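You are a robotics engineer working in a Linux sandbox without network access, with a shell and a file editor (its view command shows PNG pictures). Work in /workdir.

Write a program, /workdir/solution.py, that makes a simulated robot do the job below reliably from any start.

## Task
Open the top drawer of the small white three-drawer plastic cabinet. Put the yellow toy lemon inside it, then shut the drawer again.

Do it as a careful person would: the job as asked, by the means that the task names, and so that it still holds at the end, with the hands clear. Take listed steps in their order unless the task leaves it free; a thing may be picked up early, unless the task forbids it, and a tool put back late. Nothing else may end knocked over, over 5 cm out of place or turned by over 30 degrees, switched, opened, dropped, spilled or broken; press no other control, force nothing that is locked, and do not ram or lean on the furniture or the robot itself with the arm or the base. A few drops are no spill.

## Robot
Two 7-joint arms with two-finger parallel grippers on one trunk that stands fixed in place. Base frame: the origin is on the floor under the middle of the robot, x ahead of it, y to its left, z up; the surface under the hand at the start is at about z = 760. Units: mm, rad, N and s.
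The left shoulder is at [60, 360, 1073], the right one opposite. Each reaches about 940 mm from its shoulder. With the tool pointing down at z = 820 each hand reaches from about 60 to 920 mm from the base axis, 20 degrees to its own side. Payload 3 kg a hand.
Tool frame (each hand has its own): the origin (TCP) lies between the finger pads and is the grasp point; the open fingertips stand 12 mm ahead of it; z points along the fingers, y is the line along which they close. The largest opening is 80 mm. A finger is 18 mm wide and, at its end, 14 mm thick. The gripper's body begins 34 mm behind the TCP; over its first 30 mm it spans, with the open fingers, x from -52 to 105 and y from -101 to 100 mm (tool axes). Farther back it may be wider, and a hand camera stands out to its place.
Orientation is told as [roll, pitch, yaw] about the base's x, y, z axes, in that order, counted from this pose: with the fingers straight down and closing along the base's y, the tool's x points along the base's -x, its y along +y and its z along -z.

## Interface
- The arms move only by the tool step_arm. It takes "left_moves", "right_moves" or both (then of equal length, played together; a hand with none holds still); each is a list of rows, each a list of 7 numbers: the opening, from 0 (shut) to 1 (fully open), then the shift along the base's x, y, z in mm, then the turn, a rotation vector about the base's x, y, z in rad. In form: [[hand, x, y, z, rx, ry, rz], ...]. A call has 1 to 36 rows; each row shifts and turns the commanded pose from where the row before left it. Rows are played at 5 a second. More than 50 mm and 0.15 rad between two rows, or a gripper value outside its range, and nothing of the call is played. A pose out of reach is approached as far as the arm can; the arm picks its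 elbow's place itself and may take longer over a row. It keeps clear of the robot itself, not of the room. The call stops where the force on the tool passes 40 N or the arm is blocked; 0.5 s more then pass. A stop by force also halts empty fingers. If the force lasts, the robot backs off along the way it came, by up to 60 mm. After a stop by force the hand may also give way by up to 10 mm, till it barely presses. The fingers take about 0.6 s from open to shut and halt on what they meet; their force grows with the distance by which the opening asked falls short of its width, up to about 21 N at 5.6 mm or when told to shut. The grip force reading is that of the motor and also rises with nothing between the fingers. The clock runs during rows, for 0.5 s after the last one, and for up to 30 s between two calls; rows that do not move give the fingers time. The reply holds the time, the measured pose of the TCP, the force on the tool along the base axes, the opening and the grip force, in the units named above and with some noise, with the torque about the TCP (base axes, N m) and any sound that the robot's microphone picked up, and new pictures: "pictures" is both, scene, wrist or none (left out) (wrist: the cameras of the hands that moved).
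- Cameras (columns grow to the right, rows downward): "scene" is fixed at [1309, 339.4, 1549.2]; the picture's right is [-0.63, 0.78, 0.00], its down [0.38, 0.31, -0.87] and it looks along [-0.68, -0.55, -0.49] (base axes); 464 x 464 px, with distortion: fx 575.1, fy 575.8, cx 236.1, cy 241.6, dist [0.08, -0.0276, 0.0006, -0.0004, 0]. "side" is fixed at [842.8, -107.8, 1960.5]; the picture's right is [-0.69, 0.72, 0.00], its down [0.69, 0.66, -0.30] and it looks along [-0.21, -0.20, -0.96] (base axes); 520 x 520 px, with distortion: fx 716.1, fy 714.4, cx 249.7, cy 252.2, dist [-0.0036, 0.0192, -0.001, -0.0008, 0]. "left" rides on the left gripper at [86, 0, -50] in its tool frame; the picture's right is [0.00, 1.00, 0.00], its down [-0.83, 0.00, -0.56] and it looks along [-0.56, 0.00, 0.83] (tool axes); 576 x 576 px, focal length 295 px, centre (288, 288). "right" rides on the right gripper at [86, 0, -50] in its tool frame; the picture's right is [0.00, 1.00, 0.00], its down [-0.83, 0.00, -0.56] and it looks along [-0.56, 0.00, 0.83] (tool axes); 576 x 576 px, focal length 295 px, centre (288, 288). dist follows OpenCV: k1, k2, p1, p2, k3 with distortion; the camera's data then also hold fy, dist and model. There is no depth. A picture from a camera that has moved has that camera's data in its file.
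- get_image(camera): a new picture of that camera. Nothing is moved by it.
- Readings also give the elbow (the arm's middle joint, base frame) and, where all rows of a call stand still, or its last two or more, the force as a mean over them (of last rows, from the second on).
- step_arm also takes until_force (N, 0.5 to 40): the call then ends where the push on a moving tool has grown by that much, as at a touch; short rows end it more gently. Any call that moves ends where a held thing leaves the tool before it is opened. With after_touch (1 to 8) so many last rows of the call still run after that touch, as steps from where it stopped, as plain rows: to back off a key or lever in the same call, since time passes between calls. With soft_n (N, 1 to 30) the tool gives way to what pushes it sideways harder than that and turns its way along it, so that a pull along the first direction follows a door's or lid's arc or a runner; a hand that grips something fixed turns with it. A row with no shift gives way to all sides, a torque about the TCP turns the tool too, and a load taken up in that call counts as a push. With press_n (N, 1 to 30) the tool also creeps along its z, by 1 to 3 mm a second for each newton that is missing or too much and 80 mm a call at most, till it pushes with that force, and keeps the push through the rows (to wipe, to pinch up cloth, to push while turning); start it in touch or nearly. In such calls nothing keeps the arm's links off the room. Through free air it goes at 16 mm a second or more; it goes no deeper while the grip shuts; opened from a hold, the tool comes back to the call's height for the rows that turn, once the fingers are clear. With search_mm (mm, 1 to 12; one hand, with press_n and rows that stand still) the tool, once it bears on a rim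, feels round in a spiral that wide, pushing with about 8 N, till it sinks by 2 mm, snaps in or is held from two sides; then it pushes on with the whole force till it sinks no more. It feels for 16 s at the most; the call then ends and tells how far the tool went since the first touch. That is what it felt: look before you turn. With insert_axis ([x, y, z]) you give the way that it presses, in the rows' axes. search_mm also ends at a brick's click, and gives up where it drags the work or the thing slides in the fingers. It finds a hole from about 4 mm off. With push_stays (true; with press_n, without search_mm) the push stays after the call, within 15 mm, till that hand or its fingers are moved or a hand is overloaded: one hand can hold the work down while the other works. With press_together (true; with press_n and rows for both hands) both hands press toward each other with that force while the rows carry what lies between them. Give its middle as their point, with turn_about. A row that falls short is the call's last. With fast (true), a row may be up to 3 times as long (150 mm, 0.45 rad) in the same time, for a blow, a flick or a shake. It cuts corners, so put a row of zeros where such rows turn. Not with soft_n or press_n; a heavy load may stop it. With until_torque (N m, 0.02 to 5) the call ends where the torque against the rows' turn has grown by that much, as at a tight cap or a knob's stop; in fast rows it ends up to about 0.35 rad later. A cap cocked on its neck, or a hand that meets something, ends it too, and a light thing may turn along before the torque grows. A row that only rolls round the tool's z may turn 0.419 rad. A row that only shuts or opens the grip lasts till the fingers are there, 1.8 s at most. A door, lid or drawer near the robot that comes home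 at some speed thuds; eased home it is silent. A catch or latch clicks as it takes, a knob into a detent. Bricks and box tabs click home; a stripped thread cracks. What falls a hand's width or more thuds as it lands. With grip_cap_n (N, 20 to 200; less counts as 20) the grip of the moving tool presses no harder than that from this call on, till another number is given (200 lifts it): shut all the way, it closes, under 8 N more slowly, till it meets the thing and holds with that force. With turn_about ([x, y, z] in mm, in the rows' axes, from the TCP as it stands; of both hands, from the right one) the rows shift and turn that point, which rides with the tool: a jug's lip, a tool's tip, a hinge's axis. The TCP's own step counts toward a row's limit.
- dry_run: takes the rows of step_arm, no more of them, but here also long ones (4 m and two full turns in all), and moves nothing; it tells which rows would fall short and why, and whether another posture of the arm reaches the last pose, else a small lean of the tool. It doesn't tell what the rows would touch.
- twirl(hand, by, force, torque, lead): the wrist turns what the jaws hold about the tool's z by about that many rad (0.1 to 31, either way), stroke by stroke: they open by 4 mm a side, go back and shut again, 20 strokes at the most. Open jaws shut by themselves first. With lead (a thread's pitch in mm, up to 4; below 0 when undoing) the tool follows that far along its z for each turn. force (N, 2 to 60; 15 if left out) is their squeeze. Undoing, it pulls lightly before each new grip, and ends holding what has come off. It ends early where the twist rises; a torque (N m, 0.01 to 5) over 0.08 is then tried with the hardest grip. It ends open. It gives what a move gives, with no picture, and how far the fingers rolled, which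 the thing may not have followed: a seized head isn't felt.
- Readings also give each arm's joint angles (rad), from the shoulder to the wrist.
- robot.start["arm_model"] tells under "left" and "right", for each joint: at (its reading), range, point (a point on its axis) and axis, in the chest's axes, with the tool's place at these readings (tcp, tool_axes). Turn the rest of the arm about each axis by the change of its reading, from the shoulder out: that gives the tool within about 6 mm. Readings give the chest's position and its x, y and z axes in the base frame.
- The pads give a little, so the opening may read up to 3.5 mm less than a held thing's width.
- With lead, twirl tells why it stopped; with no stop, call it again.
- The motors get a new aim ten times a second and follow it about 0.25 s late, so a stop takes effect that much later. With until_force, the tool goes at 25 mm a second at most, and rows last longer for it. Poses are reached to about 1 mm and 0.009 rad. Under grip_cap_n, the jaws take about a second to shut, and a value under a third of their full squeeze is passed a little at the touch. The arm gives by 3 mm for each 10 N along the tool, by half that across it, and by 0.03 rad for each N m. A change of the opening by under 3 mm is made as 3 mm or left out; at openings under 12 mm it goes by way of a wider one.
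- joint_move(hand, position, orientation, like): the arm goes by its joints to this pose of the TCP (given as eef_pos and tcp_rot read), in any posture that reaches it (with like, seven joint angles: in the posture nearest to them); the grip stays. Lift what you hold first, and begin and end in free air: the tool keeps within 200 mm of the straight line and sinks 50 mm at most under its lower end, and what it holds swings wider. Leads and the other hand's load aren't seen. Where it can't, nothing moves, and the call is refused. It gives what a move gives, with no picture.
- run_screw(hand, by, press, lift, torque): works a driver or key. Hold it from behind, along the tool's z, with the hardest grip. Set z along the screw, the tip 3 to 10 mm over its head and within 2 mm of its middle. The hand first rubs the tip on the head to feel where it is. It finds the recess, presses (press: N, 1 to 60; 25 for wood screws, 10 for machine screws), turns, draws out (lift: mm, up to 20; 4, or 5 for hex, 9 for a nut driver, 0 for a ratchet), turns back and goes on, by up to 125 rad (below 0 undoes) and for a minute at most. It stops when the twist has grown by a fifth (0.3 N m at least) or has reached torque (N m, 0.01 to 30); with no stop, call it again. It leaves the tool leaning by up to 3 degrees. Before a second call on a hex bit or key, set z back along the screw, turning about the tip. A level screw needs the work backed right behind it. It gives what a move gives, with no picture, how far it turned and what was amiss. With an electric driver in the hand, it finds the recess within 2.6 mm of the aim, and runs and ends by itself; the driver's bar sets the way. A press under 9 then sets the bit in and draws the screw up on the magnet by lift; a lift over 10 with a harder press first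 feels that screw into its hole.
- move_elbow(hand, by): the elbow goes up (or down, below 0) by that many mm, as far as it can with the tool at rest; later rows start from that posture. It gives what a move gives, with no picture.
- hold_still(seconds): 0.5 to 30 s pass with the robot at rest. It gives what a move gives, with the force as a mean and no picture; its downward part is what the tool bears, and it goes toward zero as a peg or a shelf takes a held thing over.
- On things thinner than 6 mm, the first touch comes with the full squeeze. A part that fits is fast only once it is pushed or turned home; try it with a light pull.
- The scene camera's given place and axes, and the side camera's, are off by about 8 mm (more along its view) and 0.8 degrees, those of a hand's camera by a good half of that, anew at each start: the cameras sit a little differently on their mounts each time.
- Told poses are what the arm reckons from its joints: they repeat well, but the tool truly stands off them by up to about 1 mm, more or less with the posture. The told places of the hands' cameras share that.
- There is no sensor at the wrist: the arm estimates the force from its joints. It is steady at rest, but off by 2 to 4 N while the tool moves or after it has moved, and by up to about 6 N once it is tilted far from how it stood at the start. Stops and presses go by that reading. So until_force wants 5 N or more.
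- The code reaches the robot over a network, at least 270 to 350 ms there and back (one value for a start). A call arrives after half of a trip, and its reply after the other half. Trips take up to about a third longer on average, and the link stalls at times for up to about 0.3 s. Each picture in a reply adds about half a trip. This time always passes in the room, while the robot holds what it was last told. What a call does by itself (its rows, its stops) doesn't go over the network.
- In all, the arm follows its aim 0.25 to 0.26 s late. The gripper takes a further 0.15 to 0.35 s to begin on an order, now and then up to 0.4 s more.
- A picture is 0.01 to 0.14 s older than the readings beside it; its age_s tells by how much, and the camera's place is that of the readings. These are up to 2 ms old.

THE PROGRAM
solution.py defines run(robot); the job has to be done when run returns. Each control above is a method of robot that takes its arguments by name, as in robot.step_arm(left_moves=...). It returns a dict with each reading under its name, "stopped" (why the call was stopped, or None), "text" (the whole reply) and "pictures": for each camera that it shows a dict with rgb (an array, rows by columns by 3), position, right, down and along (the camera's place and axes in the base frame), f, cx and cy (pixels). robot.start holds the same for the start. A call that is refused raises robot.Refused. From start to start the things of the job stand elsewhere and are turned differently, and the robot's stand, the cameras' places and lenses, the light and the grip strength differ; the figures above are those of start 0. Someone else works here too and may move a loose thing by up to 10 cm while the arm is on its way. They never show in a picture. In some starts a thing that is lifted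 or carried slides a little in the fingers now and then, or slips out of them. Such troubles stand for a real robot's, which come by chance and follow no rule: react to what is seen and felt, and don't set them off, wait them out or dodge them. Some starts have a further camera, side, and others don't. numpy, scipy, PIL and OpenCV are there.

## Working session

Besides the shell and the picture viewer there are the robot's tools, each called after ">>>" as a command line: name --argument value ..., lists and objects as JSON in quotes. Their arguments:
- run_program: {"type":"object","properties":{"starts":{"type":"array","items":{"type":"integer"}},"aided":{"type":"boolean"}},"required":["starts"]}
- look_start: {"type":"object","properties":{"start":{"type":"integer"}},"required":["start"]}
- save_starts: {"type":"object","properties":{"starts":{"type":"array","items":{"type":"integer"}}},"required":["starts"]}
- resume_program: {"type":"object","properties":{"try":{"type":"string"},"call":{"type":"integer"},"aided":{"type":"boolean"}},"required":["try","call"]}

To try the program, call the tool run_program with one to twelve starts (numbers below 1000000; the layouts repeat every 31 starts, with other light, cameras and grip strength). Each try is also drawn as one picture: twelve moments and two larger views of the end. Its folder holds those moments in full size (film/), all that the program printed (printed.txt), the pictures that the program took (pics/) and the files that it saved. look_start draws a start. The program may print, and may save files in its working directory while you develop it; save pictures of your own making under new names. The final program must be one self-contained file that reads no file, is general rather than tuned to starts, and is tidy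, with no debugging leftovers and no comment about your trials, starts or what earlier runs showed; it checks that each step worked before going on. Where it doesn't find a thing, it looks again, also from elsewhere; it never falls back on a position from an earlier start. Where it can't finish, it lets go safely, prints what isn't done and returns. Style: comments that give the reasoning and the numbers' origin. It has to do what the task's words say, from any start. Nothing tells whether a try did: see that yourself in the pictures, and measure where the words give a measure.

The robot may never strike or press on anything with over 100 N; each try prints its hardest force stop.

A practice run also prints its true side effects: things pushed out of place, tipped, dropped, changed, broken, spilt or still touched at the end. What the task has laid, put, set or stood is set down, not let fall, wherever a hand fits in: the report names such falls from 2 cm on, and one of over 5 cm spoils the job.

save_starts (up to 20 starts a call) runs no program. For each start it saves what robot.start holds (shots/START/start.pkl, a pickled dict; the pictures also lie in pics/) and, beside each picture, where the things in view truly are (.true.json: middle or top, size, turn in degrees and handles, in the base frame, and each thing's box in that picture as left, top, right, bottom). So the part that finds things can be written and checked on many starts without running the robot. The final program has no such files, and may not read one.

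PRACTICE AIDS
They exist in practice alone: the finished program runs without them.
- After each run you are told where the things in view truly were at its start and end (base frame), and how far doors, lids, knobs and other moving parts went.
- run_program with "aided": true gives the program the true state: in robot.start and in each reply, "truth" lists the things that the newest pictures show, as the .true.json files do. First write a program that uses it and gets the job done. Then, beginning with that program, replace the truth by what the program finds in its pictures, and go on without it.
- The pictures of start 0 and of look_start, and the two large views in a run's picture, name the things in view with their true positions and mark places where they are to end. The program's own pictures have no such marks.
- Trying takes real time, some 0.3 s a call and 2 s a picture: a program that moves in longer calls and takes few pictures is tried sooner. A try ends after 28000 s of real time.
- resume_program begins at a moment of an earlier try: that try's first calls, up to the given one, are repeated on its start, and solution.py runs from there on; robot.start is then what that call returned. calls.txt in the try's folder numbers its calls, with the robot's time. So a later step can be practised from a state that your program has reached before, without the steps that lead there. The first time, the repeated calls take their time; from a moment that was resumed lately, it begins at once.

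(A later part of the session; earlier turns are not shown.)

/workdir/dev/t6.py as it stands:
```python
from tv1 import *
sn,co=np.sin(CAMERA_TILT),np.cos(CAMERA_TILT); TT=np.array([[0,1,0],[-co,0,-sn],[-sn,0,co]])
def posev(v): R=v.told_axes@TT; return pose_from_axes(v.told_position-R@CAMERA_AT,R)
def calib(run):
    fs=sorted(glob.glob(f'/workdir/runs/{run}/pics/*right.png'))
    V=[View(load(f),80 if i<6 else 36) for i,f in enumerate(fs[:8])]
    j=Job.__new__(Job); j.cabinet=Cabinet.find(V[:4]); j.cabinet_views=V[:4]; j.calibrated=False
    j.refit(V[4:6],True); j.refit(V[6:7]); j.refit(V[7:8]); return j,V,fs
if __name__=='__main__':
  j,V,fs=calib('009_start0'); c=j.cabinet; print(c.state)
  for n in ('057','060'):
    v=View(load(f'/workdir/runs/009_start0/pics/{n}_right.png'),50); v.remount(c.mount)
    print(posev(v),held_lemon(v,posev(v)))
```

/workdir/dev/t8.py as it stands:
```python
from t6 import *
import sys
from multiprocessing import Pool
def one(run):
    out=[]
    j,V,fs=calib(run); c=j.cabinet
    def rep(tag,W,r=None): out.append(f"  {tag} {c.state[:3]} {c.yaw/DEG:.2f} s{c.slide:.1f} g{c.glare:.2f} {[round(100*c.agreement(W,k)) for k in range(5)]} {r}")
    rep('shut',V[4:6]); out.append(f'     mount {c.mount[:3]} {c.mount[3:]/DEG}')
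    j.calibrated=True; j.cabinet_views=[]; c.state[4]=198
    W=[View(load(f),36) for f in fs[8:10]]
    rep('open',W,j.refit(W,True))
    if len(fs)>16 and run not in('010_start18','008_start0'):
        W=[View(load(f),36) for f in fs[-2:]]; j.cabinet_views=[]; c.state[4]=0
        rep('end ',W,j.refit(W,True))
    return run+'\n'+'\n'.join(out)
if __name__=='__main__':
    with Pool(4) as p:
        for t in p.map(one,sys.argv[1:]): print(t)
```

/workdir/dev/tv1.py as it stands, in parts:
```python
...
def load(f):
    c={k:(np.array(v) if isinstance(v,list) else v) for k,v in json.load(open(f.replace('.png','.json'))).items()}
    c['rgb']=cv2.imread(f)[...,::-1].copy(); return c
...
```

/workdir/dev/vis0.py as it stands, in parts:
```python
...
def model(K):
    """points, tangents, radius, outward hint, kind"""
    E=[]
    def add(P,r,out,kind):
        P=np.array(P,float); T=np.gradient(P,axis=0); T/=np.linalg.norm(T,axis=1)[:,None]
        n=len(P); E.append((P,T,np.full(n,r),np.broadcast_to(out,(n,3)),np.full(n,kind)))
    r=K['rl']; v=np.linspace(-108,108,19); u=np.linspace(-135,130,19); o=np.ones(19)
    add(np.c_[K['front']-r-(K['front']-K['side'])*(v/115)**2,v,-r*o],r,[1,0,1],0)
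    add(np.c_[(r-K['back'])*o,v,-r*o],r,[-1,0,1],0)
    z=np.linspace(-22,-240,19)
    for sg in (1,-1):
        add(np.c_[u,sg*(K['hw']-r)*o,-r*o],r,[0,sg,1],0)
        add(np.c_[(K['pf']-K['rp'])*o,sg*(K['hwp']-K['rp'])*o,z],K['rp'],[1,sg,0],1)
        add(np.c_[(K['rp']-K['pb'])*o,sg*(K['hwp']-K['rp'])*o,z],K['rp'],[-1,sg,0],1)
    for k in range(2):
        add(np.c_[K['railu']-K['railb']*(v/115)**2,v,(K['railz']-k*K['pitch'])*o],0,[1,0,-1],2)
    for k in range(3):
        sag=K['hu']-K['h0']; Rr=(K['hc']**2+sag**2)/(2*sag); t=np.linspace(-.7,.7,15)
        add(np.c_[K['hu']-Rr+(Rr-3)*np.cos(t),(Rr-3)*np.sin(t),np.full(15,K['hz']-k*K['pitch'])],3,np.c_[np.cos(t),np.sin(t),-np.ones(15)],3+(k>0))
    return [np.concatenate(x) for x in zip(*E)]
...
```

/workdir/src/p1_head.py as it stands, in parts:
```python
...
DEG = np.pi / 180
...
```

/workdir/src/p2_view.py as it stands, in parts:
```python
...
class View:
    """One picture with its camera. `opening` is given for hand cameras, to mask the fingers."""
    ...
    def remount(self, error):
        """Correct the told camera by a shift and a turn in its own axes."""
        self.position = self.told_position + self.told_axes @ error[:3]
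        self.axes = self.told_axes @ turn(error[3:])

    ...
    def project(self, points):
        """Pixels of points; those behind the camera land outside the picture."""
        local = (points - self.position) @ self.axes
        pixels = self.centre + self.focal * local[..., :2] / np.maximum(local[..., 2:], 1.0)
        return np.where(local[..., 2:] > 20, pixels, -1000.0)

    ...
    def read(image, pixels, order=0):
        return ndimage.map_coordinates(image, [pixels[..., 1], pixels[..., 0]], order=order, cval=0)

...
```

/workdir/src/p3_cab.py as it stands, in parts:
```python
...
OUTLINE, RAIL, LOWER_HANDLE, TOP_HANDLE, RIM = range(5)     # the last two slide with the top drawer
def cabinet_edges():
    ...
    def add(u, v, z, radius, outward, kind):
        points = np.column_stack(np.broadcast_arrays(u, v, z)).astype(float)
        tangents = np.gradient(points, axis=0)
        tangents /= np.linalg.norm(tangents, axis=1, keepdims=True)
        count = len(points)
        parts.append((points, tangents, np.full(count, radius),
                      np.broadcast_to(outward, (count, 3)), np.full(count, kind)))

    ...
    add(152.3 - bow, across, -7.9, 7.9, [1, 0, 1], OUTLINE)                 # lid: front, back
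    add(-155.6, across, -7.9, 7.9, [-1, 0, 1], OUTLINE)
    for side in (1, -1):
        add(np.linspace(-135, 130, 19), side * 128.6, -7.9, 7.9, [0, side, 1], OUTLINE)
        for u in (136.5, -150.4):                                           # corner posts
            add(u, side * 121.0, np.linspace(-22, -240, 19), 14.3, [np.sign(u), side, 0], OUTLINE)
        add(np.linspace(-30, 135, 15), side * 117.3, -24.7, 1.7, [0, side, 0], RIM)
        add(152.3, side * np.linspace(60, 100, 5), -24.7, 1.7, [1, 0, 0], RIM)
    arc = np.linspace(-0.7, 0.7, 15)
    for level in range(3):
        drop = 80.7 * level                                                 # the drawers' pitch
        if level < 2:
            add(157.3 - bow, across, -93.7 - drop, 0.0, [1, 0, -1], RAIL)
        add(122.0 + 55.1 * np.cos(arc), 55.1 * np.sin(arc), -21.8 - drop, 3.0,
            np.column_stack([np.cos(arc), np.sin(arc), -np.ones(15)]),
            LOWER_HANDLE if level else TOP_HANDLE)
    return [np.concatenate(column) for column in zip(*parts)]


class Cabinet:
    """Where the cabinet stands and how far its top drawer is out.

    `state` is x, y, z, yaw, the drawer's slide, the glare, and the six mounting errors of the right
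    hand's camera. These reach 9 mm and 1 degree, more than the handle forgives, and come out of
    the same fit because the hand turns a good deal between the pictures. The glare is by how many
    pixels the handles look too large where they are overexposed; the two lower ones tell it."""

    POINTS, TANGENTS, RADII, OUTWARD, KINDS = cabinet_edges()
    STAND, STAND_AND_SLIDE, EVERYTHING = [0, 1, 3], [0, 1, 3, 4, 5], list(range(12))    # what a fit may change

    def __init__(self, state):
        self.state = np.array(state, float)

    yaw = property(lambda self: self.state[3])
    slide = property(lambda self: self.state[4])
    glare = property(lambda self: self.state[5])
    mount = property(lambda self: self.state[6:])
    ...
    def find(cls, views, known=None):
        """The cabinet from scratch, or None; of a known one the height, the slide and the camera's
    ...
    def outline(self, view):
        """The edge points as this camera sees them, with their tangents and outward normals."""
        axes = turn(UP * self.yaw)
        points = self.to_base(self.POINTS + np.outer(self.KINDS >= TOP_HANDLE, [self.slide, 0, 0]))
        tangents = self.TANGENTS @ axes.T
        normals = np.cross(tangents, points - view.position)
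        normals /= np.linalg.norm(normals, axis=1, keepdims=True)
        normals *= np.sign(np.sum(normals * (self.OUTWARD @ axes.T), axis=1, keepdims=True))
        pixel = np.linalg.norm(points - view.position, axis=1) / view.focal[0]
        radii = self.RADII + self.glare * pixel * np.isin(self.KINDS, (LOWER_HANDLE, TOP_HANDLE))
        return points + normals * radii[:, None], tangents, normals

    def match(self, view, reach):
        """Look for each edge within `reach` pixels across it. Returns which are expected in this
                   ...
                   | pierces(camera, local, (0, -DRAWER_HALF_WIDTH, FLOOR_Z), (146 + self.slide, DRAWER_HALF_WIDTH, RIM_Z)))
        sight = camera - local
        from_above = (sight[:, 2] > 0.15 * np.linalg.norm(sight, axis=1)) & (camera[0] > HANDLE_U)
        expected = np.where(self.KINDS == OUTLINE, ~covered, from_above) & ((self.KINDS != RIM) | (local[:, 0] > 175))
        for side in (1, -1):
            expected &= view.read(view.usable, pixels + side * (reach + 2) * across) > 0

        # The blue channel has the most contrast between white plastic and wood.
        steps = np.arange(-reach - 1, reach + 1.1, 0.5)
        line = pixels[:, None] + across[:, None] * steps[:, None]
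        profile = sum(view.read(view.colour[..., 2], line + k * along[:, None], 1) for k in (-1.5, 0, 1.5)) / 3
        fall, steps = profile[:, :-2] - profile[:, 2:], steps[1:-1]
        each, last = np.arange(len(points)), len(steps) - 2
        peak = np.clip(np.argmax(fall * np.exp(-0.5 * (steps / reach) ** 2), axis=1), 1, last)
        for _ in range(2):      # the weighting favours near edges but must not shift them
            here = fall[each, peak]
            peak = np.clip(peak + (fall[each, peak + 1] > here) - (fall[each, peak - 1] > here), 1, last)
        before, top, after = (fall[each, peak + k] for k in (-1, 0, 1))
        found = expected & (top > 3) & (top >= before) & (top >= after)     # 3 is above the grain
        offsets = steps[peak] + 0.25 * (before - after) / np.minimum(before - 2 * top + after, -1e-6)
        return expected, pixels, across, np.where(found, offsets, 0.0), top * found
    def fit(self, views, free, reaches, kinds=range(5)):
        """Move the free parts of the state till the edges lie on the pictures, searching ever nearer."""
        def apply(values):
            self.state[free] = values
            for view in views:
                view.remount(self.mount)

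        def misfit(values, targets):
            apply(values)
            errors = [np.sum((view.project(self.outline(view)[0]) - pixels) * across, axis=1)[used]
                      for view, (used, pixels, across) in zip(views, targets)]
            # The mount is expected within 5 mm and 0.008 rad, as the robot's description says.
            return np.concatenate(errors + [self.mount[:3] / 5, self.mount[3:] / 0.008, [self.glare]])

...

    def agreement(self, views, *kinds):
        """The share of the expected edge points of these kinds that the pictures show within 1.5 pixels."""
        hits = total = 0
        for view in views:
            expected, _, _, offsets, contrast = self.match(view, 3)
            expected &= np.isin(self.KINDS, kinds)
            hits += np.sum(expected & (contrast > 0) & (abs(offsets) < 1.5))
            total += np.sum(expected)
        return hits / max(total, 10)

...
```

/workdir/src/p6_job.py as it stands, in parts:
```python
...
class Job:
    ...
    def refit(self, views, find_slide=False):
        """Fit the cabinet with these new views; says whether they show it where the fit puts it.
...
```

```bash
cd /workdir && python3 - <<'E'
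p='src/p3_cab.py'; s=open(p).read()
old=s[s.index("        def misfit(values, targets):"):s.index("    def agreement(")]
new='''        def misfit(values, begin, targets):
            apply(values)
            errors = [np.sum((view.project(self.outline(view)[0]) - pixels) * across, axis=1)[used]
                      for view, (used, pixels, across) in zip(views, targets)]
            # The mount is expected within 5 mm and 0.008 rad, as the robot's description says, and
            # the glare within a pixel. A slight drag holds still what these edges don't tell.
            priors = np.r_[self.mount[:3] / 5, self.mount[3:] / 0.008, self.glare, (values - begin) / scales / 20]
            return np.concatenate(errors + [priors])

        scales = np.array([1, 1, 1, 0.005, 1, 1, 1, 1, 1, 0.003, 0.003, 0.003])[free]
        apply(self.state[free])
        for reach in reaches:
            begin, targets = self.state[free], []
            for view in views:
                _, pixels, across, offsets, contrast = self.match(view, reach)
                targets.append(((contrast > 0) & np.isin(self.KINDS, kinds),
                                pixels + across * offsets[:, None], across))
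            apply(least_squares(misfit, begin, args=(begin, targets), loss="cauchy",
                                f_scale=reach / 5, x_scale=scales, max_nfev=25).x)

'''
s=s.replace(old,new)
open(p,'w').write(s)
E
cd dev && time python3 t8.py 009_start0 010_start4 010_start29 010_start18
```

```text
009_start0
  shut [1052.12 -385.35 1049.68] 131.87 s-0.3 g0.04 [93, 100, 68, 70, 0] None
     mount [-10.74   2.39   1.42] [-0.29  0.19 -0.46]
  open [1052.03 -384.89 1049.68] 131.73 s195.6 g-0.05 [89, 100, 100, 70, 100] True
  end  [1052.25 -385.08 1049.68] 131.73 s195.7 g-0.08 [87, 84, 77, 73, 100] True
010_start4
  shut [1051.61 -285.89 1048.25] 131.91 s-0.7 g-0.12 [92, 100, 75, 80, 0] None
     mount [ 2.01 -0.39 -0.14] [ 0.02 -0.04 -0.06]
  open [1051.17 -285.45 1048.25] 131.70 s195.1 g-0.13 [87, 100, 100, 77, 100] True
  end  [1050.34 -284.83 1048.25] 131.93 s-1.9 g0.21 [89, 100, 67, 93, 0] True
010_start29
  shut [1054.09 -335.22 1051.13] 131.95 s-0.1 g0.30 [92, 100, 65, 80, 0] None
     mount [-2.7  -1.6   1.96] [-0.18 -0.42  0.09]
  open [1054.21 -335.58 1051.13] 131.81 s196.6 g0.16 [91, 88, 100, 67, 100] True
  end  [1054.4  -335.74 1051.13] 131.99 s0.3 g0.18 [92, 100, 67, 90, 0] True
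010_start18
  shut [1052.57 -335.3  1050.42] 132.01 s0.8 g0.52 [93, 97, 67, 67, 0] None
     mount [ 3.07  4.96 -4.54] [-0.41 -0.11 -0.06]
  open [1052.21 -335.28 1050.42] 131.75 s193.7 g1.18 [91, 76, 100, 47, 100] True
real	0m14.351s
user	0m27.336s
sys	0m0.317s
```

```bash
cd /workdir && cat > dev/t9.py <<'E'
from t6 import *
np.set_printoptions(precision=1,linewidth=250)
for run in ('010_start29','010_start18'):
    j,V,fs=calib(run); c=j.cabinet
    for v in V[4:6]:
        e,px,ac,off,con=c.match(v,4)
        for k in (TOP_HANDLE,LOWER_HANDLE):
            m=c.KINDS==k
            for r in np.where(con[m]>0,off[m],9).reshape(-1,15): print(run,k,r)
    j.calibrated=True; j.cabinet_views=[]; c.state[4]=198
    W=[View(load(f),36) for f in fs[8:10]]; j.refit(W,True)
    for v in W:
        e,px,ac,off,con=c.match(v,4)
        for k in (TOP_HANDLE,RIM):
            m=c.KINDS==k
            print(run,'open',k,np.where(con[m]>0,off[m],9))
E
cd dev && python3 t9.py
```

```text
010_start29 3 [ 0.3 -0.  -0.2 -0.8 -1.4 -2.2 -1.8 -1.7 -2.4 -1.9 -1.4 -0.8 -0.8  0.1  0.2]
010_start29 2 [-0.2 -0.4 -0.8 -1.5  0.9  1.   0.4  0.3  0.6  1.1  1.7 -1.8 -2.5 -1.8 -0.4]
010_start29 2 [-0.2 -0.4  0.3  0.3  0.1 -0.5 -0.7 -1.  -0.7 -0.1  0.9  1.6  1.8  2.3  1.9]
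010_start29 3 [-0.2 -0.4 -0.6 -1.1  0.9  1.3  1.1  1.3  1.5  2.2 -1.1 -0.7 -0.   0.   0.3]
010_start29 2 [-0.2 -0.3 -0.5 -0.1  0.1 -0.1 -0.4 -0.4 -0.   0.8  1.6  2.4 -1.4 -0.9  0.6]
010_start29 2 [-0.2 -0.2 -0.4 -1.1 -2.9  9.   9.   9.   9.  -3.5 -3.3 -3.3  1.6  2.4  0.2]
010_start29 open 3 [ 1.5  1.2  0.8  0.3 -0.2 -0.9 -1.3 -1.7 -1.5 -0.5  0.3  1.   1.7  2.9  3.3]
010_start29 open 4 [ 9.   0.3  0.4  0.2  0.5  0.6  0.5  0.5  0.5  0.6  0.6  0.6  0.6  0.6  0.6 -0.5 -0.5 -0.3 -0.6 -0.5  9.   0.3  0.4  0.1  0.2  0.2  0.2  0.2  0.1  0.1  0.   0.   0.   0.1 -0.1 -0.3 -0.3 -0.2 -0.1 -0. ]
010_start29 open 3 [ 0.1 -0.   0.2  0.5  0.4  0.2  0.   0.2  0.5  1.4  2.7  4.   9.   9.   2.8]
010_start29 open 4 [ 9.  -0.4 -0.3 -0.3 -0.4 -0.5 -0.5 -0.3 -0.4 -0.4 -0.3 -0.3 -0.3 -0.4 -0.4 -0.3 -0.3 -0.4 -0.1 -0.3  9.   0.6  0.5  0.5  0.5  0.5  0.8  0.4  0.4  0.4  0.4  0.4  0.4  0.4  0.3  0.1  0.2  0.2  0.3  0.5]
010_start18 3 [-0.3 -0.5 -0.9 -1.3 -1.5 -1.7  0.7  0.9  1.2  1.5  2.2  2.9  2.9  9.   1.5]
010_start18 2 [-0.1 -0.5 -0.8 -1.   0.9  0.6  0.4  0.   0.4  1.   1.6  2.   2.1  2.5  1.4]
010_start18 2 [-0.3 -0.5 -0.3  0.2 -0.1 -0.6 -1.  -1.2 -0.9 -0.4  0.5  1.3  1.5  2.   1.6]
010_start18 3 [-0.6 -0.9 -0.9 -0.7 -0.   0.3 -0.2 -0.2  0.   0.8  1.5  2.5  2.9  2.9  2.9]
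010_start18 2 [-0.3 -0.3 -0.3 -0.2 -0.3 -0.4 -0.8 -0.8 -0.6  0.1  1.   1.7  2.4  2.6  2.8]
010_start18 2 [-0.4 -0.4 -0.6 -1.6 -2.7  9.   9.   9.   9.   9.  -2.2 -0.7  1.   1.6  1.5]
010_start18 open 3 [0.7 0.6 0.6 2.6 2.5 2.1 1.7 1.6 1.9 2.5 3.1 4.2 9.  9.  4.1]
010_start18 open 4 [ 9.   0.3  0.3  0.5  0.7  0.7  0.4  0.5  0.5  0.4  0.5  0.5  0.6  0.6  0.6 -0.7 -0.8 -0.9 -1.  -0.8  9.   0.4  0.4  0.4  0.3  0.3  0.3  0.3  0.4  0.3  0.2  0.2  0.3  0.3  0.3 -0.5 -0.4 -0.3 -0.2 -0.2]
010_start18 open 3 [-0.2 -0.4 -0.1 -0.2 -0.3 -0.5 -0.7 -0.7 -0.5  0.5  1.6  2.7  3.7  9.   4.1]
010_start18 open 4 [ 9.  -0.5 -0.5 -0.7 -0.4 -0.5 -0.5 -0.4 -0.4 -0.3 -0.4 -0.4 -0.3 -0.3 -0.3  0.3  0.2  0.1  0.1  0.1  9.   0.6  0.6  0.6  0.6  0.6  0.8  0.7  0.5  0.5  0.5  0.5  0.5  0.5  0.5  0.3  0.4  0.5  0.5  0.9]
```

```bash
cd /workdir && cat > dev/t10.py <<'E'
from t6 import *
def crop(v,c,kind,k=5,half=65):
    v.remount(c.mount)
    e,px,ac,off,con=c.match(v,4)
    m=c.KINDS==kind; cx,cy=px[m].mean(0).round().astype(int)
    raw=v.raw[cy-half+20:cy+half-10,cx-half:cx+half,::-1].astype(float)
    lo=np.percentile(raw,20); raw=np.clip((raw-lo)/(raw.max()-lo)*255,0,255).astype(np.uint8)
    im=cv2.resize(raw,None,fx=k,fy=k,interpolation=cv2.INTER_CUBIC).copy()
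    for p in px[m]: cv2.circle(im,tuple(np.round((p-[cx-half,cy-half+20]+.5)*k-.5).astype(int)),2,(0,0,255),-1)
    return im
rows=[]
for run in ('009_start0','010_start29'):
    j,V,fs=calib(run); c=j.cabinet
    for v,f in zip(V,fs): v.raw=load(f)['rgb']
    r=[crop(v,c,TOP_HANDLE) for v in V[4:6]]
    j.calibrated=True; j.cabinet_views=[]; c.state[4]=198
    W=[View(load(f),36) for f in fs[8:10]]; j.refit(W,True)
    for v,f in zip(W,fs[8:10]): v.raw=load(f)['rgb']
    r+=[crop(v,c,TOP_HANDLE) for v in W[:1]]
    rows.append(np.hstack(r))
cv2.imwrite('/workdir/v/a.png',np.vstack(rows))
E
cd dev && python3 t10.py
```

```text
(no output)
```

View /workdir/v/a.png

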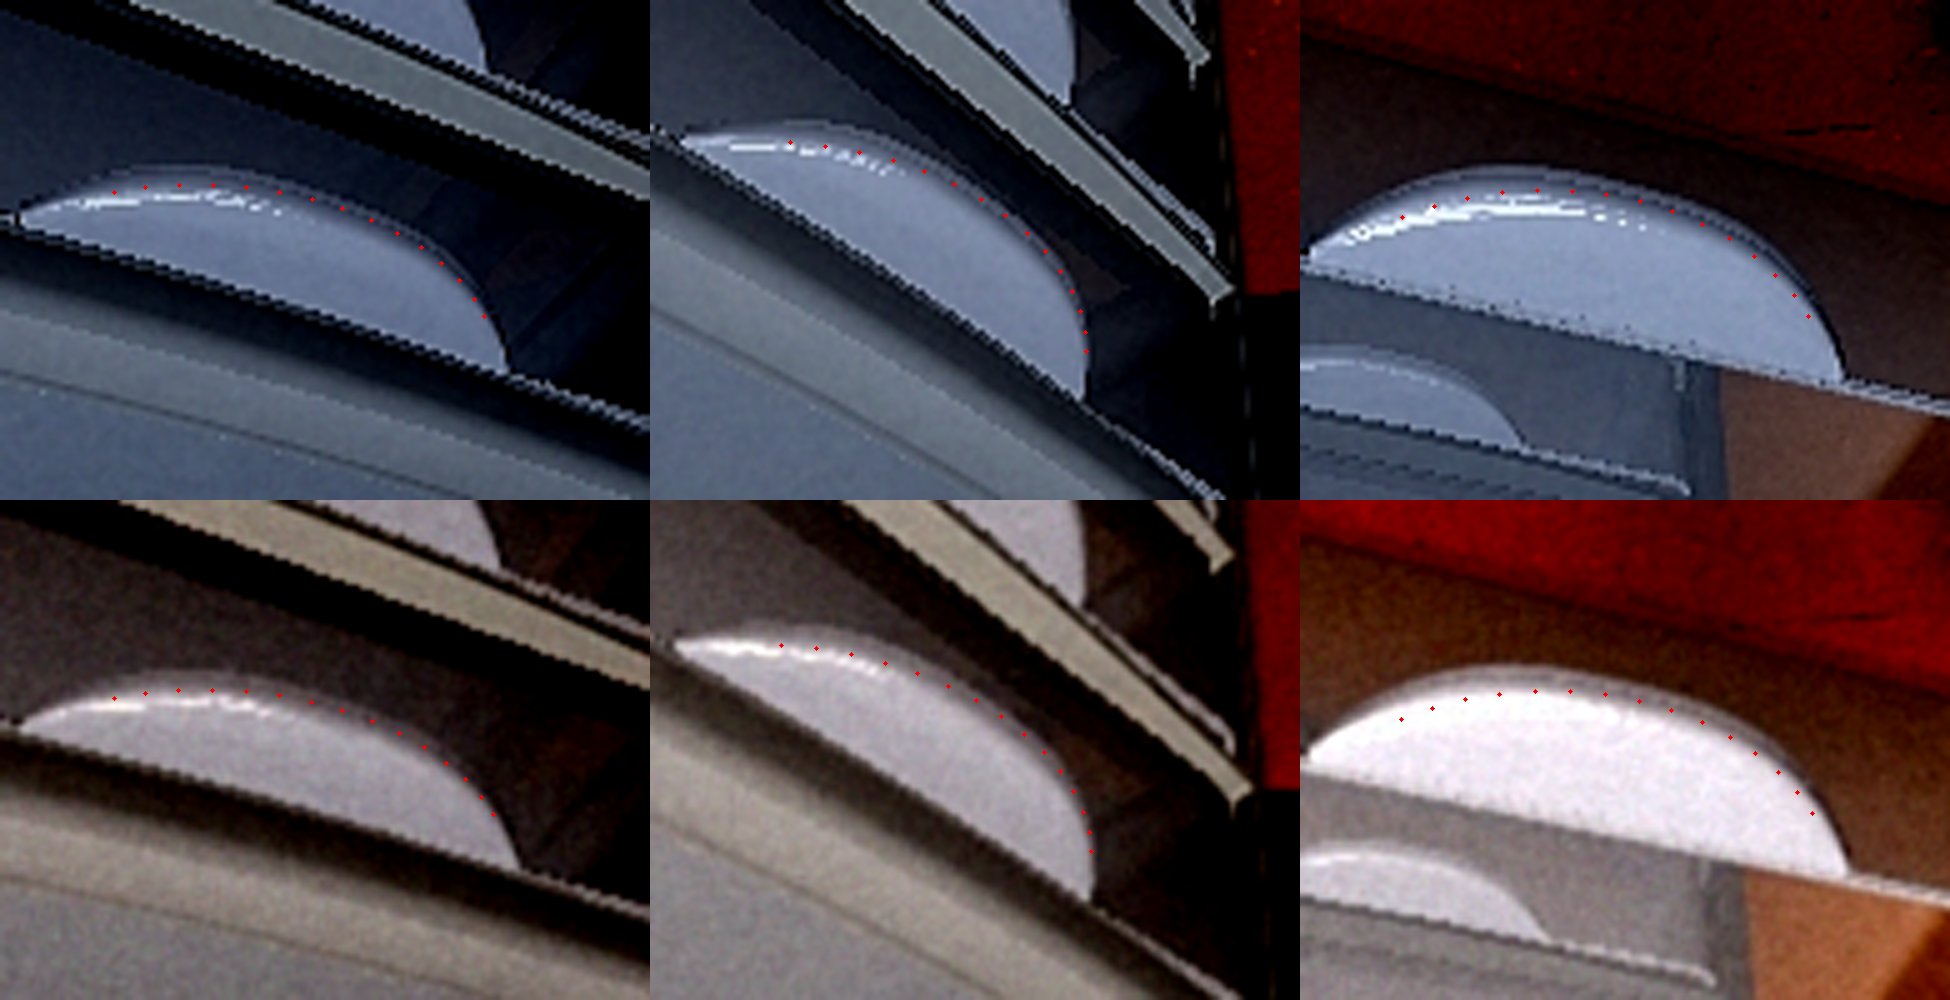

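```bash
cd /workdir && python3 - <<'E'
p='src/p3_cab.py'; s=open(p).read()
s=s.replace('''        steps = np.arange(-reach - 1, reach + 1.1, 0.5)
''','''        steps = np.arange(-reach - 4, reach + 4.1, 0.5)
''')
s=s.replace('''        fall, steps = profile[:, :-2] - profile[:, 2:], steps[1:-1]
''','''        # A handle's rounded rim shows as two edges some 3 pixels apart; they are blurred into one.
        profile[self.ON_HANDLE] = ndimage.gaussian_filter1d(profile[self.ON_HANDLE], 3.5, mode="nearest") * 2
        fall, steps = profile[:, 6:-8] - profile[:, 8:-6], steps[7:-7]
''')
s=s.replace('''    STAND, STAND_AND_SLIDE, EVERYTHING''','''    ON_HANDLE = np.isin(KINDS, (LOWER_HANDLE, TOP_HANDLE))
    STAND, STAND_AND_SLIDE, EVERYTHING''')
s=s.replace("self.glare * pixel * np.isin(self.KINDS, (LOWER_HANDLE, TOP_HANDLE))","self.glare * pixel * self.ON_HANDLE")
open(p,'w').write(s)
E
cat > dev/t11.py <<'E'
from t6 import *
import sys
data=[]
for run in sys.argv[1:]:
    j,V,fs=calib(run); c=j.cabinet; c.state[4]=0; c.state[5]=0
    data+=[(run,Cabinet(c.state),v,(LOWER_HANDLE,TOP_HANDLE)) for v in V[4:6]]
    c.state[4]=196; W=[View(load(f),36) for f in fs[8:10]]
    c.fit(W,[0,1,3,4],(6,4,3),[OUTLINE,RIM])
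    print(run,c.state[:5])
    data+=[(run,Cabinet(c.state),v,(TOP_HANDLE,)) for v in W]
runs=sys.argv[1:]
t=np.linspace(-1,1,15)
def setshape(p):
    tip,a,b,v0,z,r,pitch=p[:7]
    P,T,R,O=Cabinet.POINTS,Cabinet.TANGENTS,Cabinet.RADII,Cabinet.OUTWARD
    idx=np.where(Cabinet.ON_HANDLE)[0].reshape(3,15)
    for l in range(3):
        pts=np.column_stack([tip-a+a*np.cos(t),v0+b*np.sin(t),np.full(15,z-pitch*l)])
        g=np.gradient(pts,axis=0); P[idx[l]]=pts; T[idx[l]]=g/np.linalg.norm(g,axis=1,keepdims=True); R[idx[l]]=r
        O[idx[l]]=np.column_stack([np.cos(t),np.sin(t),-np.ones(15)])
p=np.r_[177,26,50,0,-22,3,80.7,np.zeros(len(runs))]
def res(p,tg):
    setshape(p); out=[]
    for (run,c,v,k),(u,px,ac) in zip(data,tg):
        c.state[5]=p[7+runs.index(run)]; v.remount(c.mount)
        out.append(np.sum((v.project(c.outline(v)[0])-px)*ac,axis=1)[u])
    return np.concatenate(out+[p[7:]*3,[p[5]-3]])
for reach in (6,4,3,3):
    setshape(p); tg=[]
    for run,c,v,k in data:
        v.remount(c.mount); e,px,ac,off,con=c.match(v,reach); tg.append(((con>0)&np.isin(c.KINDS,k),px+ac*off[:,None],ac))
    r=least_squares(res,p,args=(tg,),loss='cauchy',f_scale=1); p=r.x
    print(p,len(r.fun),np.percentile(abs(r.fun),[50,80,95]))
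np.set_printoptions(precision=1,linewidth=250)
for run,c,v,k in data:
    v.remount(c.mount); e,px,ac,off,con=c.match(v,3); m=c.KINDS==TOP_HANDLE
    print(run,'%.0f'%c.slide,np.where(con[m]>0,off[m],9),con[m].min().round())
E
cd dev && python3 t11.py 009_start0 010_start4 010_start29 010_start18
```

```text
009_start0 [1051.78 -384.66 1049.52    2.3   195.02]
010_start4 [1050.97 -285.32 1048.04    2.3   194.51]
010_start29 [1053.82 -335.17 1051.      2.3   195.77]
010_start18 [1051.97 -334.98 1050.42    2.3   193.29]
[186.62  26.62  46.7    3.31 -23.54  -5.88  78.83  -0.12  -0.12   0.07   0.79] 464 [0.59 1.19 2.3 ]
[188.64  17.45  42.23   3.42 -24.61  -8.16  78.54  -0.22  -0.18   0.09   0.88] 467 [0.64 1.22 1.97]
[190.08  10.42  35.17   3.75 -25.57  -9.91  78.5   -0.26  -0.23   0.06   0.84] 465 [0.66 1.25 2.22]
[191.49  -0.96  15.48   3.61 -27.04 -11.88  78.62  -0.25  -0.46   0.02   0.88] 463 [0.7  1.36 2.34]
009_start0 0 [-1.8 -1.6 -1.2 -0.9 -0.8 -0.6 -0.6 -0.7 -0.8 -0.8 -0.9 -1.2 -1.4 -1.7 -2.1] 13.0
009_start0 0 [-2.1 -1.6 -1.4 -0.7  0.1  0.5  0.6  0.7  0.8  0.9  1.   0.8  0.7  0.3 -0. ] 15.0
009_start0 195 [ 9.   9.   9.  -0.8 -0.6 -0.7 -0.7 -0.4 -0.6 -0.8 -1.3 -1.8  9.   9.   1.7] 0.0
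009_start0 195 [-1.4 -1.  -0.5 -0.2 -0.   0.2  0.3  0.3  0.2  0.1 -0.1 -0.2 -0.6 -1.  -1.4] 53.0
010_start4 0 [-1.8 -1.5 -1.1 -1.  -1.  -0.9 -0.7 -0.5 -0.7 -1.1 -1.1 -1.2 -1.4  9.  -2. ] 0.0
010_start4 0 [ 9.  -1.7  9.   9.  -0.4  0.8  0.8  0.7  1.3  1.3  1.5  1.4  0.9  0.1  9. ] 0.0
010_start4 195 [-1.6 -1.3 -0.9 -0.9 -0.9 -0.4  9.  -0.2 -0.2 -0.3 -0.8 -1.1 -1.4  9.   9. ] 0.0
010_start4 195 [-0.8 -0.3  0.1  0.4  0.7  0.9  0.9  0.9  0.9  0.8  0.6  0.3  0.  -0.3 -0.7] 46.0
010_start29 0 [-1.4 -1.1 -0.5 -0.3 -0.4 -0.2 -0.1 -0.3 -0.3 -0.5 -0.4 -0.6 -0.9 -1.2 -1.4] 13.0
010_start29 0 [ 9.  -1.1 -0.5 -0.1 -0.   0.1  0.4  0.5  0.6  0.3 -0.7 -0.9 -0.9 -1.3 -1.7] 0.0
010_start29 196 [-1.5 -1.  -0.5 -0.3 -0.4 -0.5 -0.4 -0.1 -0.1 -0.3 -0.3 -0.4 -0.8 -1.2 -1.5] 19.0
010_start29 196 [-1.8 -1.2 -0.8 -0.4 -0.2 -0.1  0.   0.   0.  -0.1 -0.3 -0.6 -0.9 -1.3 -1.7] 52.0
010_start18 0 [-0.4 -0.   0.3  0.7  1.1  1.2  1.1  1.1  1.2  1.4  1.1  1.   1.   0.8  0.5] 12.0
010_start18 0 [-1.6 -1.1 -0.6 -0.1  0.1  0.2  0.3  0.4  0.5  0.4  0.4  0.2  0.1 -0.1 -0.3] 16.0
010_start18 193 [0.9 1.2 1.5 1.8 2.1 2.2 2.2 2.2 2.2 2.2 2.1 1.8 1.5 1.2 0.8] 20.0
010_start18 193 [-2.3 -1.9 -1.5 -1.2 -1.  -0.8 -0.8 -0.9 -0.9 -1.  -1.1 -1.3 -1.6 -2.  -2.4] 62.0
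```

```bash
cd /workdir/dev && sed -i 's/\[p\[5\]-3\]/[100*(p[5]-3)]/' t11.py && python3 t11.py 009_start0 010_start4 010_start29 010_start18 | tail -20
```

```text
[178.33  28.33  44.38   3.18 -19.95   3.    79.29  -0.17  -0.15  -0.04   0.74] 464 [0.64 1.2  2.39]
[178.13   4.14  30.8    2.88 -20.03   3.    79.06  -0.29  -0.27  -0.06   0.83] 469 [0.67 1.24 2.12]
[177.87   6.29  26.11   7.07 -20.43   3.    78.83  -0.13  -0.21  -0.03   0.75] 406 [0.59 1.07 2.2 ]
[177.9   -5.23  12.12   5.63 -20.29   3.    78.62  -0.2   -0.2   -0.04   0.83] 427 [0.6  1.25 2.29]
009_start0 0 [ 9.   9.   9.   9.  -1.7 -1.5 -1.4 -1.3 -1.4 -1.6  9.   9.   9.   9.   9. ] 0.0
009_start0 0 [-1.8 -1.  -0.4 -0.   0.3  0.5  0.7  0.9  1.   0.9  0.8  0.5  0.1 -0.1 -0.7] 13.0
009_start0 195 [ 0.7  1.5  9.   9.  -1.2 -0.7 -0.5 -0.6 -0.7 -1.2 -1.9  9.   9.   1.3  0.4] 0.0
009_start0 195 [ 9.  -2.  -1.3 -0.7 -0.2  0.1  0.2  0.3  0.2  0.  -0.3 -0.8 -1.3 -1.9  9. ] 0.0
010_start4 0 [ 9.   9.   9.   9.  -1.7 -1.3 -1.4 -1.7 -1.9 -2.  -2.2  9.   9.   9.   9. ] 0.0
010_start4 0 [ 9.  -1.2 -0.4 -0.1 -0.1  0.2  0.8  1.   1.1  1.1  0.9  0.6  0.3 -0.1 -0.3] 0.0
010_start4 195 [ 1.1  1.6  9.   9.   9.  -0.5 -0.5 -0.3 -0.4 -0.9 -1.5  9.   2.   1.6  0.9] 0.0
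010_start4 195 [-2.2 -1.2 -0.5 -0.   0.3  0.6  0.7  0.8  0.7  0.5  0.3 -0.2 -0.7 -1.4 -2.2] 41.0
010_start29 0 [ 9.   9.   9.  -1.4 -1.2 -1.  -0.9 -1.  -1.1 -1.1 -1.4 -2.   9.   9.   9. ] 0.0
010_start29 0 [-1.9 -1.7 -1.2 -0.5 -0.   0.4  0.6  0.6  0.2 -0.6 -1.   9.  -1.7 -1.5 -1.4] 0.0
010_start29 196 [ 1.3  9.  -1.7 -1.2 -0.8 -0.3 -0.   0.  -0.1 -0.4 -0.7 -1.1  9.   9.   1.3] 0.0
010_start29 196 [ 9.  -1.9 -1.2 -0.7 -0.3  0.   0.2  0.3  0.2  0.  -0.3 -0.7 -1.3 -2.   9. ] 0.0
010_start18 0 [-1.1 -0.6 -0.4 -0.1  0.2  0.3  0.5  0.8  0.8  0.5  0.2  0.  -0.2 -0.5 -1. ] 11.0
010_start18 0 [-1.9 -1.3 -0.8 -0.4 -0.   0.3  0.4  0.4  0.4  0.3  0.1 -0.2 -0.6 -1.  -1.5] 14.0
010_start18 193 [ 0.2  0.8  1.2  1.5  1.8  2.1  2.2  2.3  2.2  2.1  1.8  1.4  1.   0.4 -0.4] 19.0
010_start18 193 [ 9.  -2.5 -1.9 -1.4 -1.  -0.8 -0.7 -0.7 -0.7 -0.9 -1.2 -1.6 -2.1 -2.7  9. ] 0.0
```

```bash
cd /workdir/dev && python3 - <<'E'
s=open('t11.py').read()
s=s.replace("pts=np.column_stack([tip-a+a*np.cos(t),v0+b*np.sin(t),np.full(15,z-pitch*l)])","vv=42*t; w=(vv-v0)/42; pts=np.column_stack([tip-a*w**2-b*w**4,vv,np.full(15,z-pitch*l)])")
s=s.replace("p=np.r_[177,26,50,0","p=np.r_[177,9,3,0")
s=s.replace("np.column_stack([np.cos(t),np.sin(t),-np.ones(15)])","[1,0,-1]")
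open('t11.py','w').write(s)
E
python3 t11.py 009_start0 010_start4 010_start29 010_start18 | tail -20
```

```text
[178.39  12.24   3.79   2.28 -20.05   3.    79.32  -0.19  -0.15  -0.02   0.77] 464 [0.62 1.2  2.56]
[178.12  12.3    4.13   2.51 -20.51   3.    79.28  -0.34  -0.28  -0.11   0.66] 462 [0.6 1.2 2. ]
[178.08  12.32   4.08   2.41 -20.6    3.    79.29  -0.4   -0.34  -0.15   0.6 ] 462 [0.59 1.2  2.2 ]
[178.09  12.26   4.13   2.43 -20.58   3.    79.27  -0.39  -0.34  -0.14   0.62] 463 [0.6  1.2  2.21]
009_start0 0 [ 0.5  0.2  0.2  0.1 -0.2 -0.8 -1.1 -1.3 -1.4 -1.3 -1.2 -0.9 -1.1 -1.3 -1.3] 13.0
009_start0 0 [-0.3 -0.6 -0.9 -0.8 -0.6 -0.2  0.1  0.5  0.8  1.5  9.  -0.8 -0.6 -0.7 -1.1] 0.0
009_start0 195 [ 1.5  1.4  1.5  1.3  0.9  0.3 -0.3 -0.9 -0.7 -1.  -0.5 -0.3 -0.3  0.1 -0. ] 16.0
009_start0 195 [ 0.1 -0.3 -0.   0.   0.2  0.3  0.1  0.1  0.3  0.8  1.7  2.4  9.   9.   0.9] 0.0
010_start4 0 [ 0.  -0.1 -0.3 -0.3 -0.6 -0.8 -1.4 -1.5 -1.9 -1.6 -1.  -1.  -0.8 -1.  -1.3] 15.0
010_start4 0 [ 0.3 -0.2 -0.5 -0.5 -0.6 -0.5 -1.   0.3  0.8  1.2 -0.4 -0.7 -0.4 -0.4 -1.1] 14.0
010_start4 195 [ 1.4  1.2  1.2  1.1  0.8  0.2 -0.6  9.  -0.5 -0.7 -0.4 -0.4 -0.5 -0.   0.1] 0.0
010_start4 195 [0.4 0.1 0.3 0.7 0.8 0.9 0.5 0.7 0.7 1.1 1.9 2.7 9.  9.  0.5] 0.0
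010_start29 0 [ 0.3  0.1  0.1 -0.1 -0.3 -0.6 -0.7 -1.  -1.3 -0.9 -0.7 -0.6 -0.3 -0.8 -0.7] 13.0
010_start29 0 [ 0.1 -0.6 -0.6 -0.6 -0.5 -0.1  0.3  0.2  0.3 -0.3  0.6 -0.3 -0.1 -0.4 -0.8] 15.0
010_start29 196 [ 1.2  1.2  1.3  1.3  0.9  0.5  0.2 -0.6 -0.3  0.2  0.7  9.   9.   1.7  1. ] 0.0
010_start29 196 [-0.3 -0.5 -0.3 -0.   0.2  0.2 -0.   0.   0.1  0.6  1.4  2.2  2.6  9.   0.8] 0.0
010_start18 0 [-0.2 -0.3 -0.1  0.   0.2  0.4  0.6  0.4  0.7  1.1  1.3  1.4  1.   0.1 -1.1] 13.0
010_start18 0 [-0.5 -0.9 -0.9 -0.7 -0.2  0.1  0.4  0.2  0.4  0.8  1.3  1.7  1.6  1.2 -0.2] 10.0
010_start18 193 [0.7 0.9 1.3 2.  2.6 2.7 2.4 2.1 2.2 2.5 9.  2.9 2.6 1.7 0.6] 0.0
010_start18 193 [-0.5 -0.8 -0.4 -0.3 -0.3 -0.4 -0.5 -0.6 -0.6 -0.   0.6  1.2  1.7  2.5  0.5] 25.0
```

```bash
cd /workdir && python3 - <<'E'
p='src/p3_cab.py'; s=open(p).read()
old=s[s.index("    arc = np.linspace(-0.7"):s.index("    return [np.concatenate(column)")]
new='''    for z in (-93.7, -174.4):                                               # rails between the drawers
        add(157.3 - bow, across, z, 0.0, [1, 0, -1], RAIL)
    arc = np.linspace(-1, 1, 15)
    for z, kind in ((-20.6, TOP_HANDLE), (-99.9, LOWER_HANDLE), (-179.2, LOWER_HANDLE)):
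        add(178.1 - 12.3 * arc ** 2 - 4.1 * arc ** 4, 42 * arc, z, 3.0, [1, 0, -1], kind)
'''
s=s.replace(old,new)
s=s.replace('''        """The share of the expected edge points of these kinds that the pictures show within 1.5 pixels."""''','''        """The share of the expected edge points of these kinds that the pictures show within 1.5
        pixels; the blurred edge of a handle gets 2.5."""''')
s=s.replace("self.match(view, 3)\n            expected &=","self.match(view, 4)\n            expected &=")
s=s.replace("(abs(offsets) < 1.5))","(abs(offsets) < 1.5 + self.ON_HANDLE))")
open(p,'w').write(s)
E
cd dev && time python3 t8.py 009_start0 010_start4 010_start29 010_start18
```

```text
009_start0
  shut [1052.04 -385.42 1049.57] 131.89 s-2.0 g0.75 [91, 99, 72, 93, 0] None
     mount [-10.57   2.35   1.27] [-0.28  0.18 -0.49]
  open [1051.85 -384.88 1049.57] 131.75 s194.6 g0.48 [89, 96, 100, 90, 100] True
  end  [1051.96 -384.93 1049.57] 131.73 s195.0 g0.32 [88, 75, 78, 90, 100] True
010_start4
  shut [1051.56 -285.96 1047.9 ] 131.94 s-2.0 g0.43 [91, 100, 87, 97, 0] None
     mount [ 2.41 -0.33 -0.13] [ 0.04 -0.07 -0.05]
  open [1051.   -285.37 1047.9 ] 131.68 s194.2 g0.32 [86, 97, 100, 87, 100] True
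  end  [1050.32 -284.75 1047.9 ] 131.94 s-0.8 g-0.90 [90, 100, 82, 100, 0] True
010_start29
  shut [1054.01 -335.28 1051.08] 131.96 s-1.4 g0.95 [92, 99, 68, 100, 0] None
     mount [-2.63 -1.67  1.87] [-0.18 -0.43  0.07]
  open [1053.88 -335.48 1051.08] 131.84 s195.9 g0.65 [91, 82, 100, 80, 100] True
  end  [1054.24 -335.83 1051.08] 132.05 s-0.2 g0.22 [93, 96, 87, 100, 0] True
010_start18
  shut [1053.27 -338.78 1055.87] 132.33 s-0.3 g1.11 [95, 95, 87, 100, 0] None
     mount [ 0.   10.63 -5.51] [-0.42 -0.09 -0.12]
  open [1053.12 -338.46 1055.87] 132.13 s193.5 g1.36 [98, 72, 100, 87, 67] True
real	0m18.226s
user	0m34.570s
sys	0m0.276s
```

```bash
cd /workdir && cat > dev/t12.py <<'E'
from t6 import *
import sys
from multiprocessing import Pool
def one(run):
    out=[run]
    fs=sorted(glob.glob(f'/workdir/runs/{run}/pics/*right.png'))
    V=[View(load(f),80 if i<6 else 36) for i,f in enumerate(fs[:8])]
    j=Job.__new__(Job); j.cabinet=c=Cabinet.find(V[:4]); j.cabinet_views=V[:4]; j.calibrated=False
    def rep(tag,W,r=None): out.append(f"  {tag} {c.state[:3]} {c.yaw/DEG:.2f} s{c.slide:.1f} g{c.glare:.2f} m{c.mount[:3]} {c.mount[3:]/DEG} {[round(100*c.agreement(W,k)) for k in range(5)]} {r}")
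    rep('find',V[:4]); rep('insp',V[4:6],j.refit(V[4:6],True)); rep('D',V[6:7],j.refit(V[6:7])); rep('E',V[7:8],j.refit(V[7:8]))
    return '\n'.join(out)
if __name__=='__main__':
    with Pool(2) as p:
        for t in p.map(one,sys.argv[1:]): print(t)
E
cd dev && python3 t12.py 009_start0 010_start4 010_start29 010_start18
```

```text
009_start0
  find [1052.6  -387.67 1050.94] 131.99 s-0.0 g0.90 m[-11.28   4.5    1.19] [-0.25  0.1  -0.42] [99, 100, 98, 100, 0] None
  insp [1052.26 -387.17 1050.19] 131.98 s-2.0 g0.79 m[-12.36   3.19   1.55] [-0.3   0.21 -0.47] [91, 100, 65, 97, 0] True
  D [1052.06 -385.4  1049.53] 131.91 s-2.0 g0.77 m[-10.62   2.31   1.29] [-0.28  0.19 -0.48] [95, 100, 68, 0, 0] True
  E [1052.04 -385.42 1049.57] 131.89 s-2.0 g0.75 m[-10.57   2.35   1.27] [-0.28  0.18 -0.49] [100, 100, 38, 0, 0] True
010_start4
  find [1051.42 -289.21 1044.13] 132.24 s-0.0 g0.65 m[-1.64 -3.08  1.78] [ 0.04  0.02 -0.05] [98, 100, 100, 100, 0] None
  insp [1051.86 -288.84 1045.36] 132.06 s-2.3 g0.64 m[-1.09 -2.31  1.25] [ 0.01  0.02 -0.01] [91, 100, 83, 97, 0] True
  D [1051.49 -285.99 1047.92] 131.98 s-2.0 g0.45 m[ 2.38 -0.2  -0.32] [ 0.06 -0.07 -0.07] [91, 100, 67, 0, 0] True
  E [1051.56 -285.96 1047.9 ] 131.94 s-2.0 g0.43 m[ 2.41 -0.33 -0.13] [ 0.04 -0.07 -0.05] [100, 100, 58, 0, 0] True
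010_start29
  find [1054.62 -333.83 1052.3 ] 131.93 s-0.0 g1.02 m[0.65 0.67 0.64] [-0.07 -0.6   0.04] [100, 100, 100, 100, 0] None
  insp [1054.4  -336.23 1057.02] 132.09 s-1.2 g0.85 m[-3.02  4.03 -0.  ] [-0.17 -0.46 -0.01] [97, 99, 82, 100, 0] True
  D [1053.91 -335.39 1051.1 ] 131.96 s-1.4 g0.94 m[-2.5  -1.58  1.8 ] [-0.17 -0.46  0.06] [95, 100, 63, 0, 0] True
  E [1054.01 -335.28 1051.08] 131.96 s-1.4 g0.95 m[-2.63 -1.67  1.87] [-0.18 -0.43  0.07] [100, 100, 46, 0, 0] True
010_start18
  find [1052.26 -335.5  1051.57] 132.15 s0.0 g1.13 m[ 2.05  6.3  -5.25] [-0.37 -0.07 -0.13] [83, 82, 100, 98, 0] None
  insp [1053.15 -336.81 1057.58] 132.20 s-0.1 g1.02 m[ 2.16 11.89 -6.61] [-0.4  -0.12 -0.15] [94, 97, 87, 100, 0] True
  D [1053.5  -339.54 1055.7 ] 132.38 s-0.4 g1.11 m[-0.95 10.79 -5.23] [-0.42 -0.06 -0.08] [73, 0, 0, 0, 0] True
  E [1053.27 -338.78 1055.87] 132.33 s-0.3 g1.11 m[ 0.   10.63 -5.51] [-0.42 -0.09 -0.12] [77, 0, 0, 0, 0] True
```

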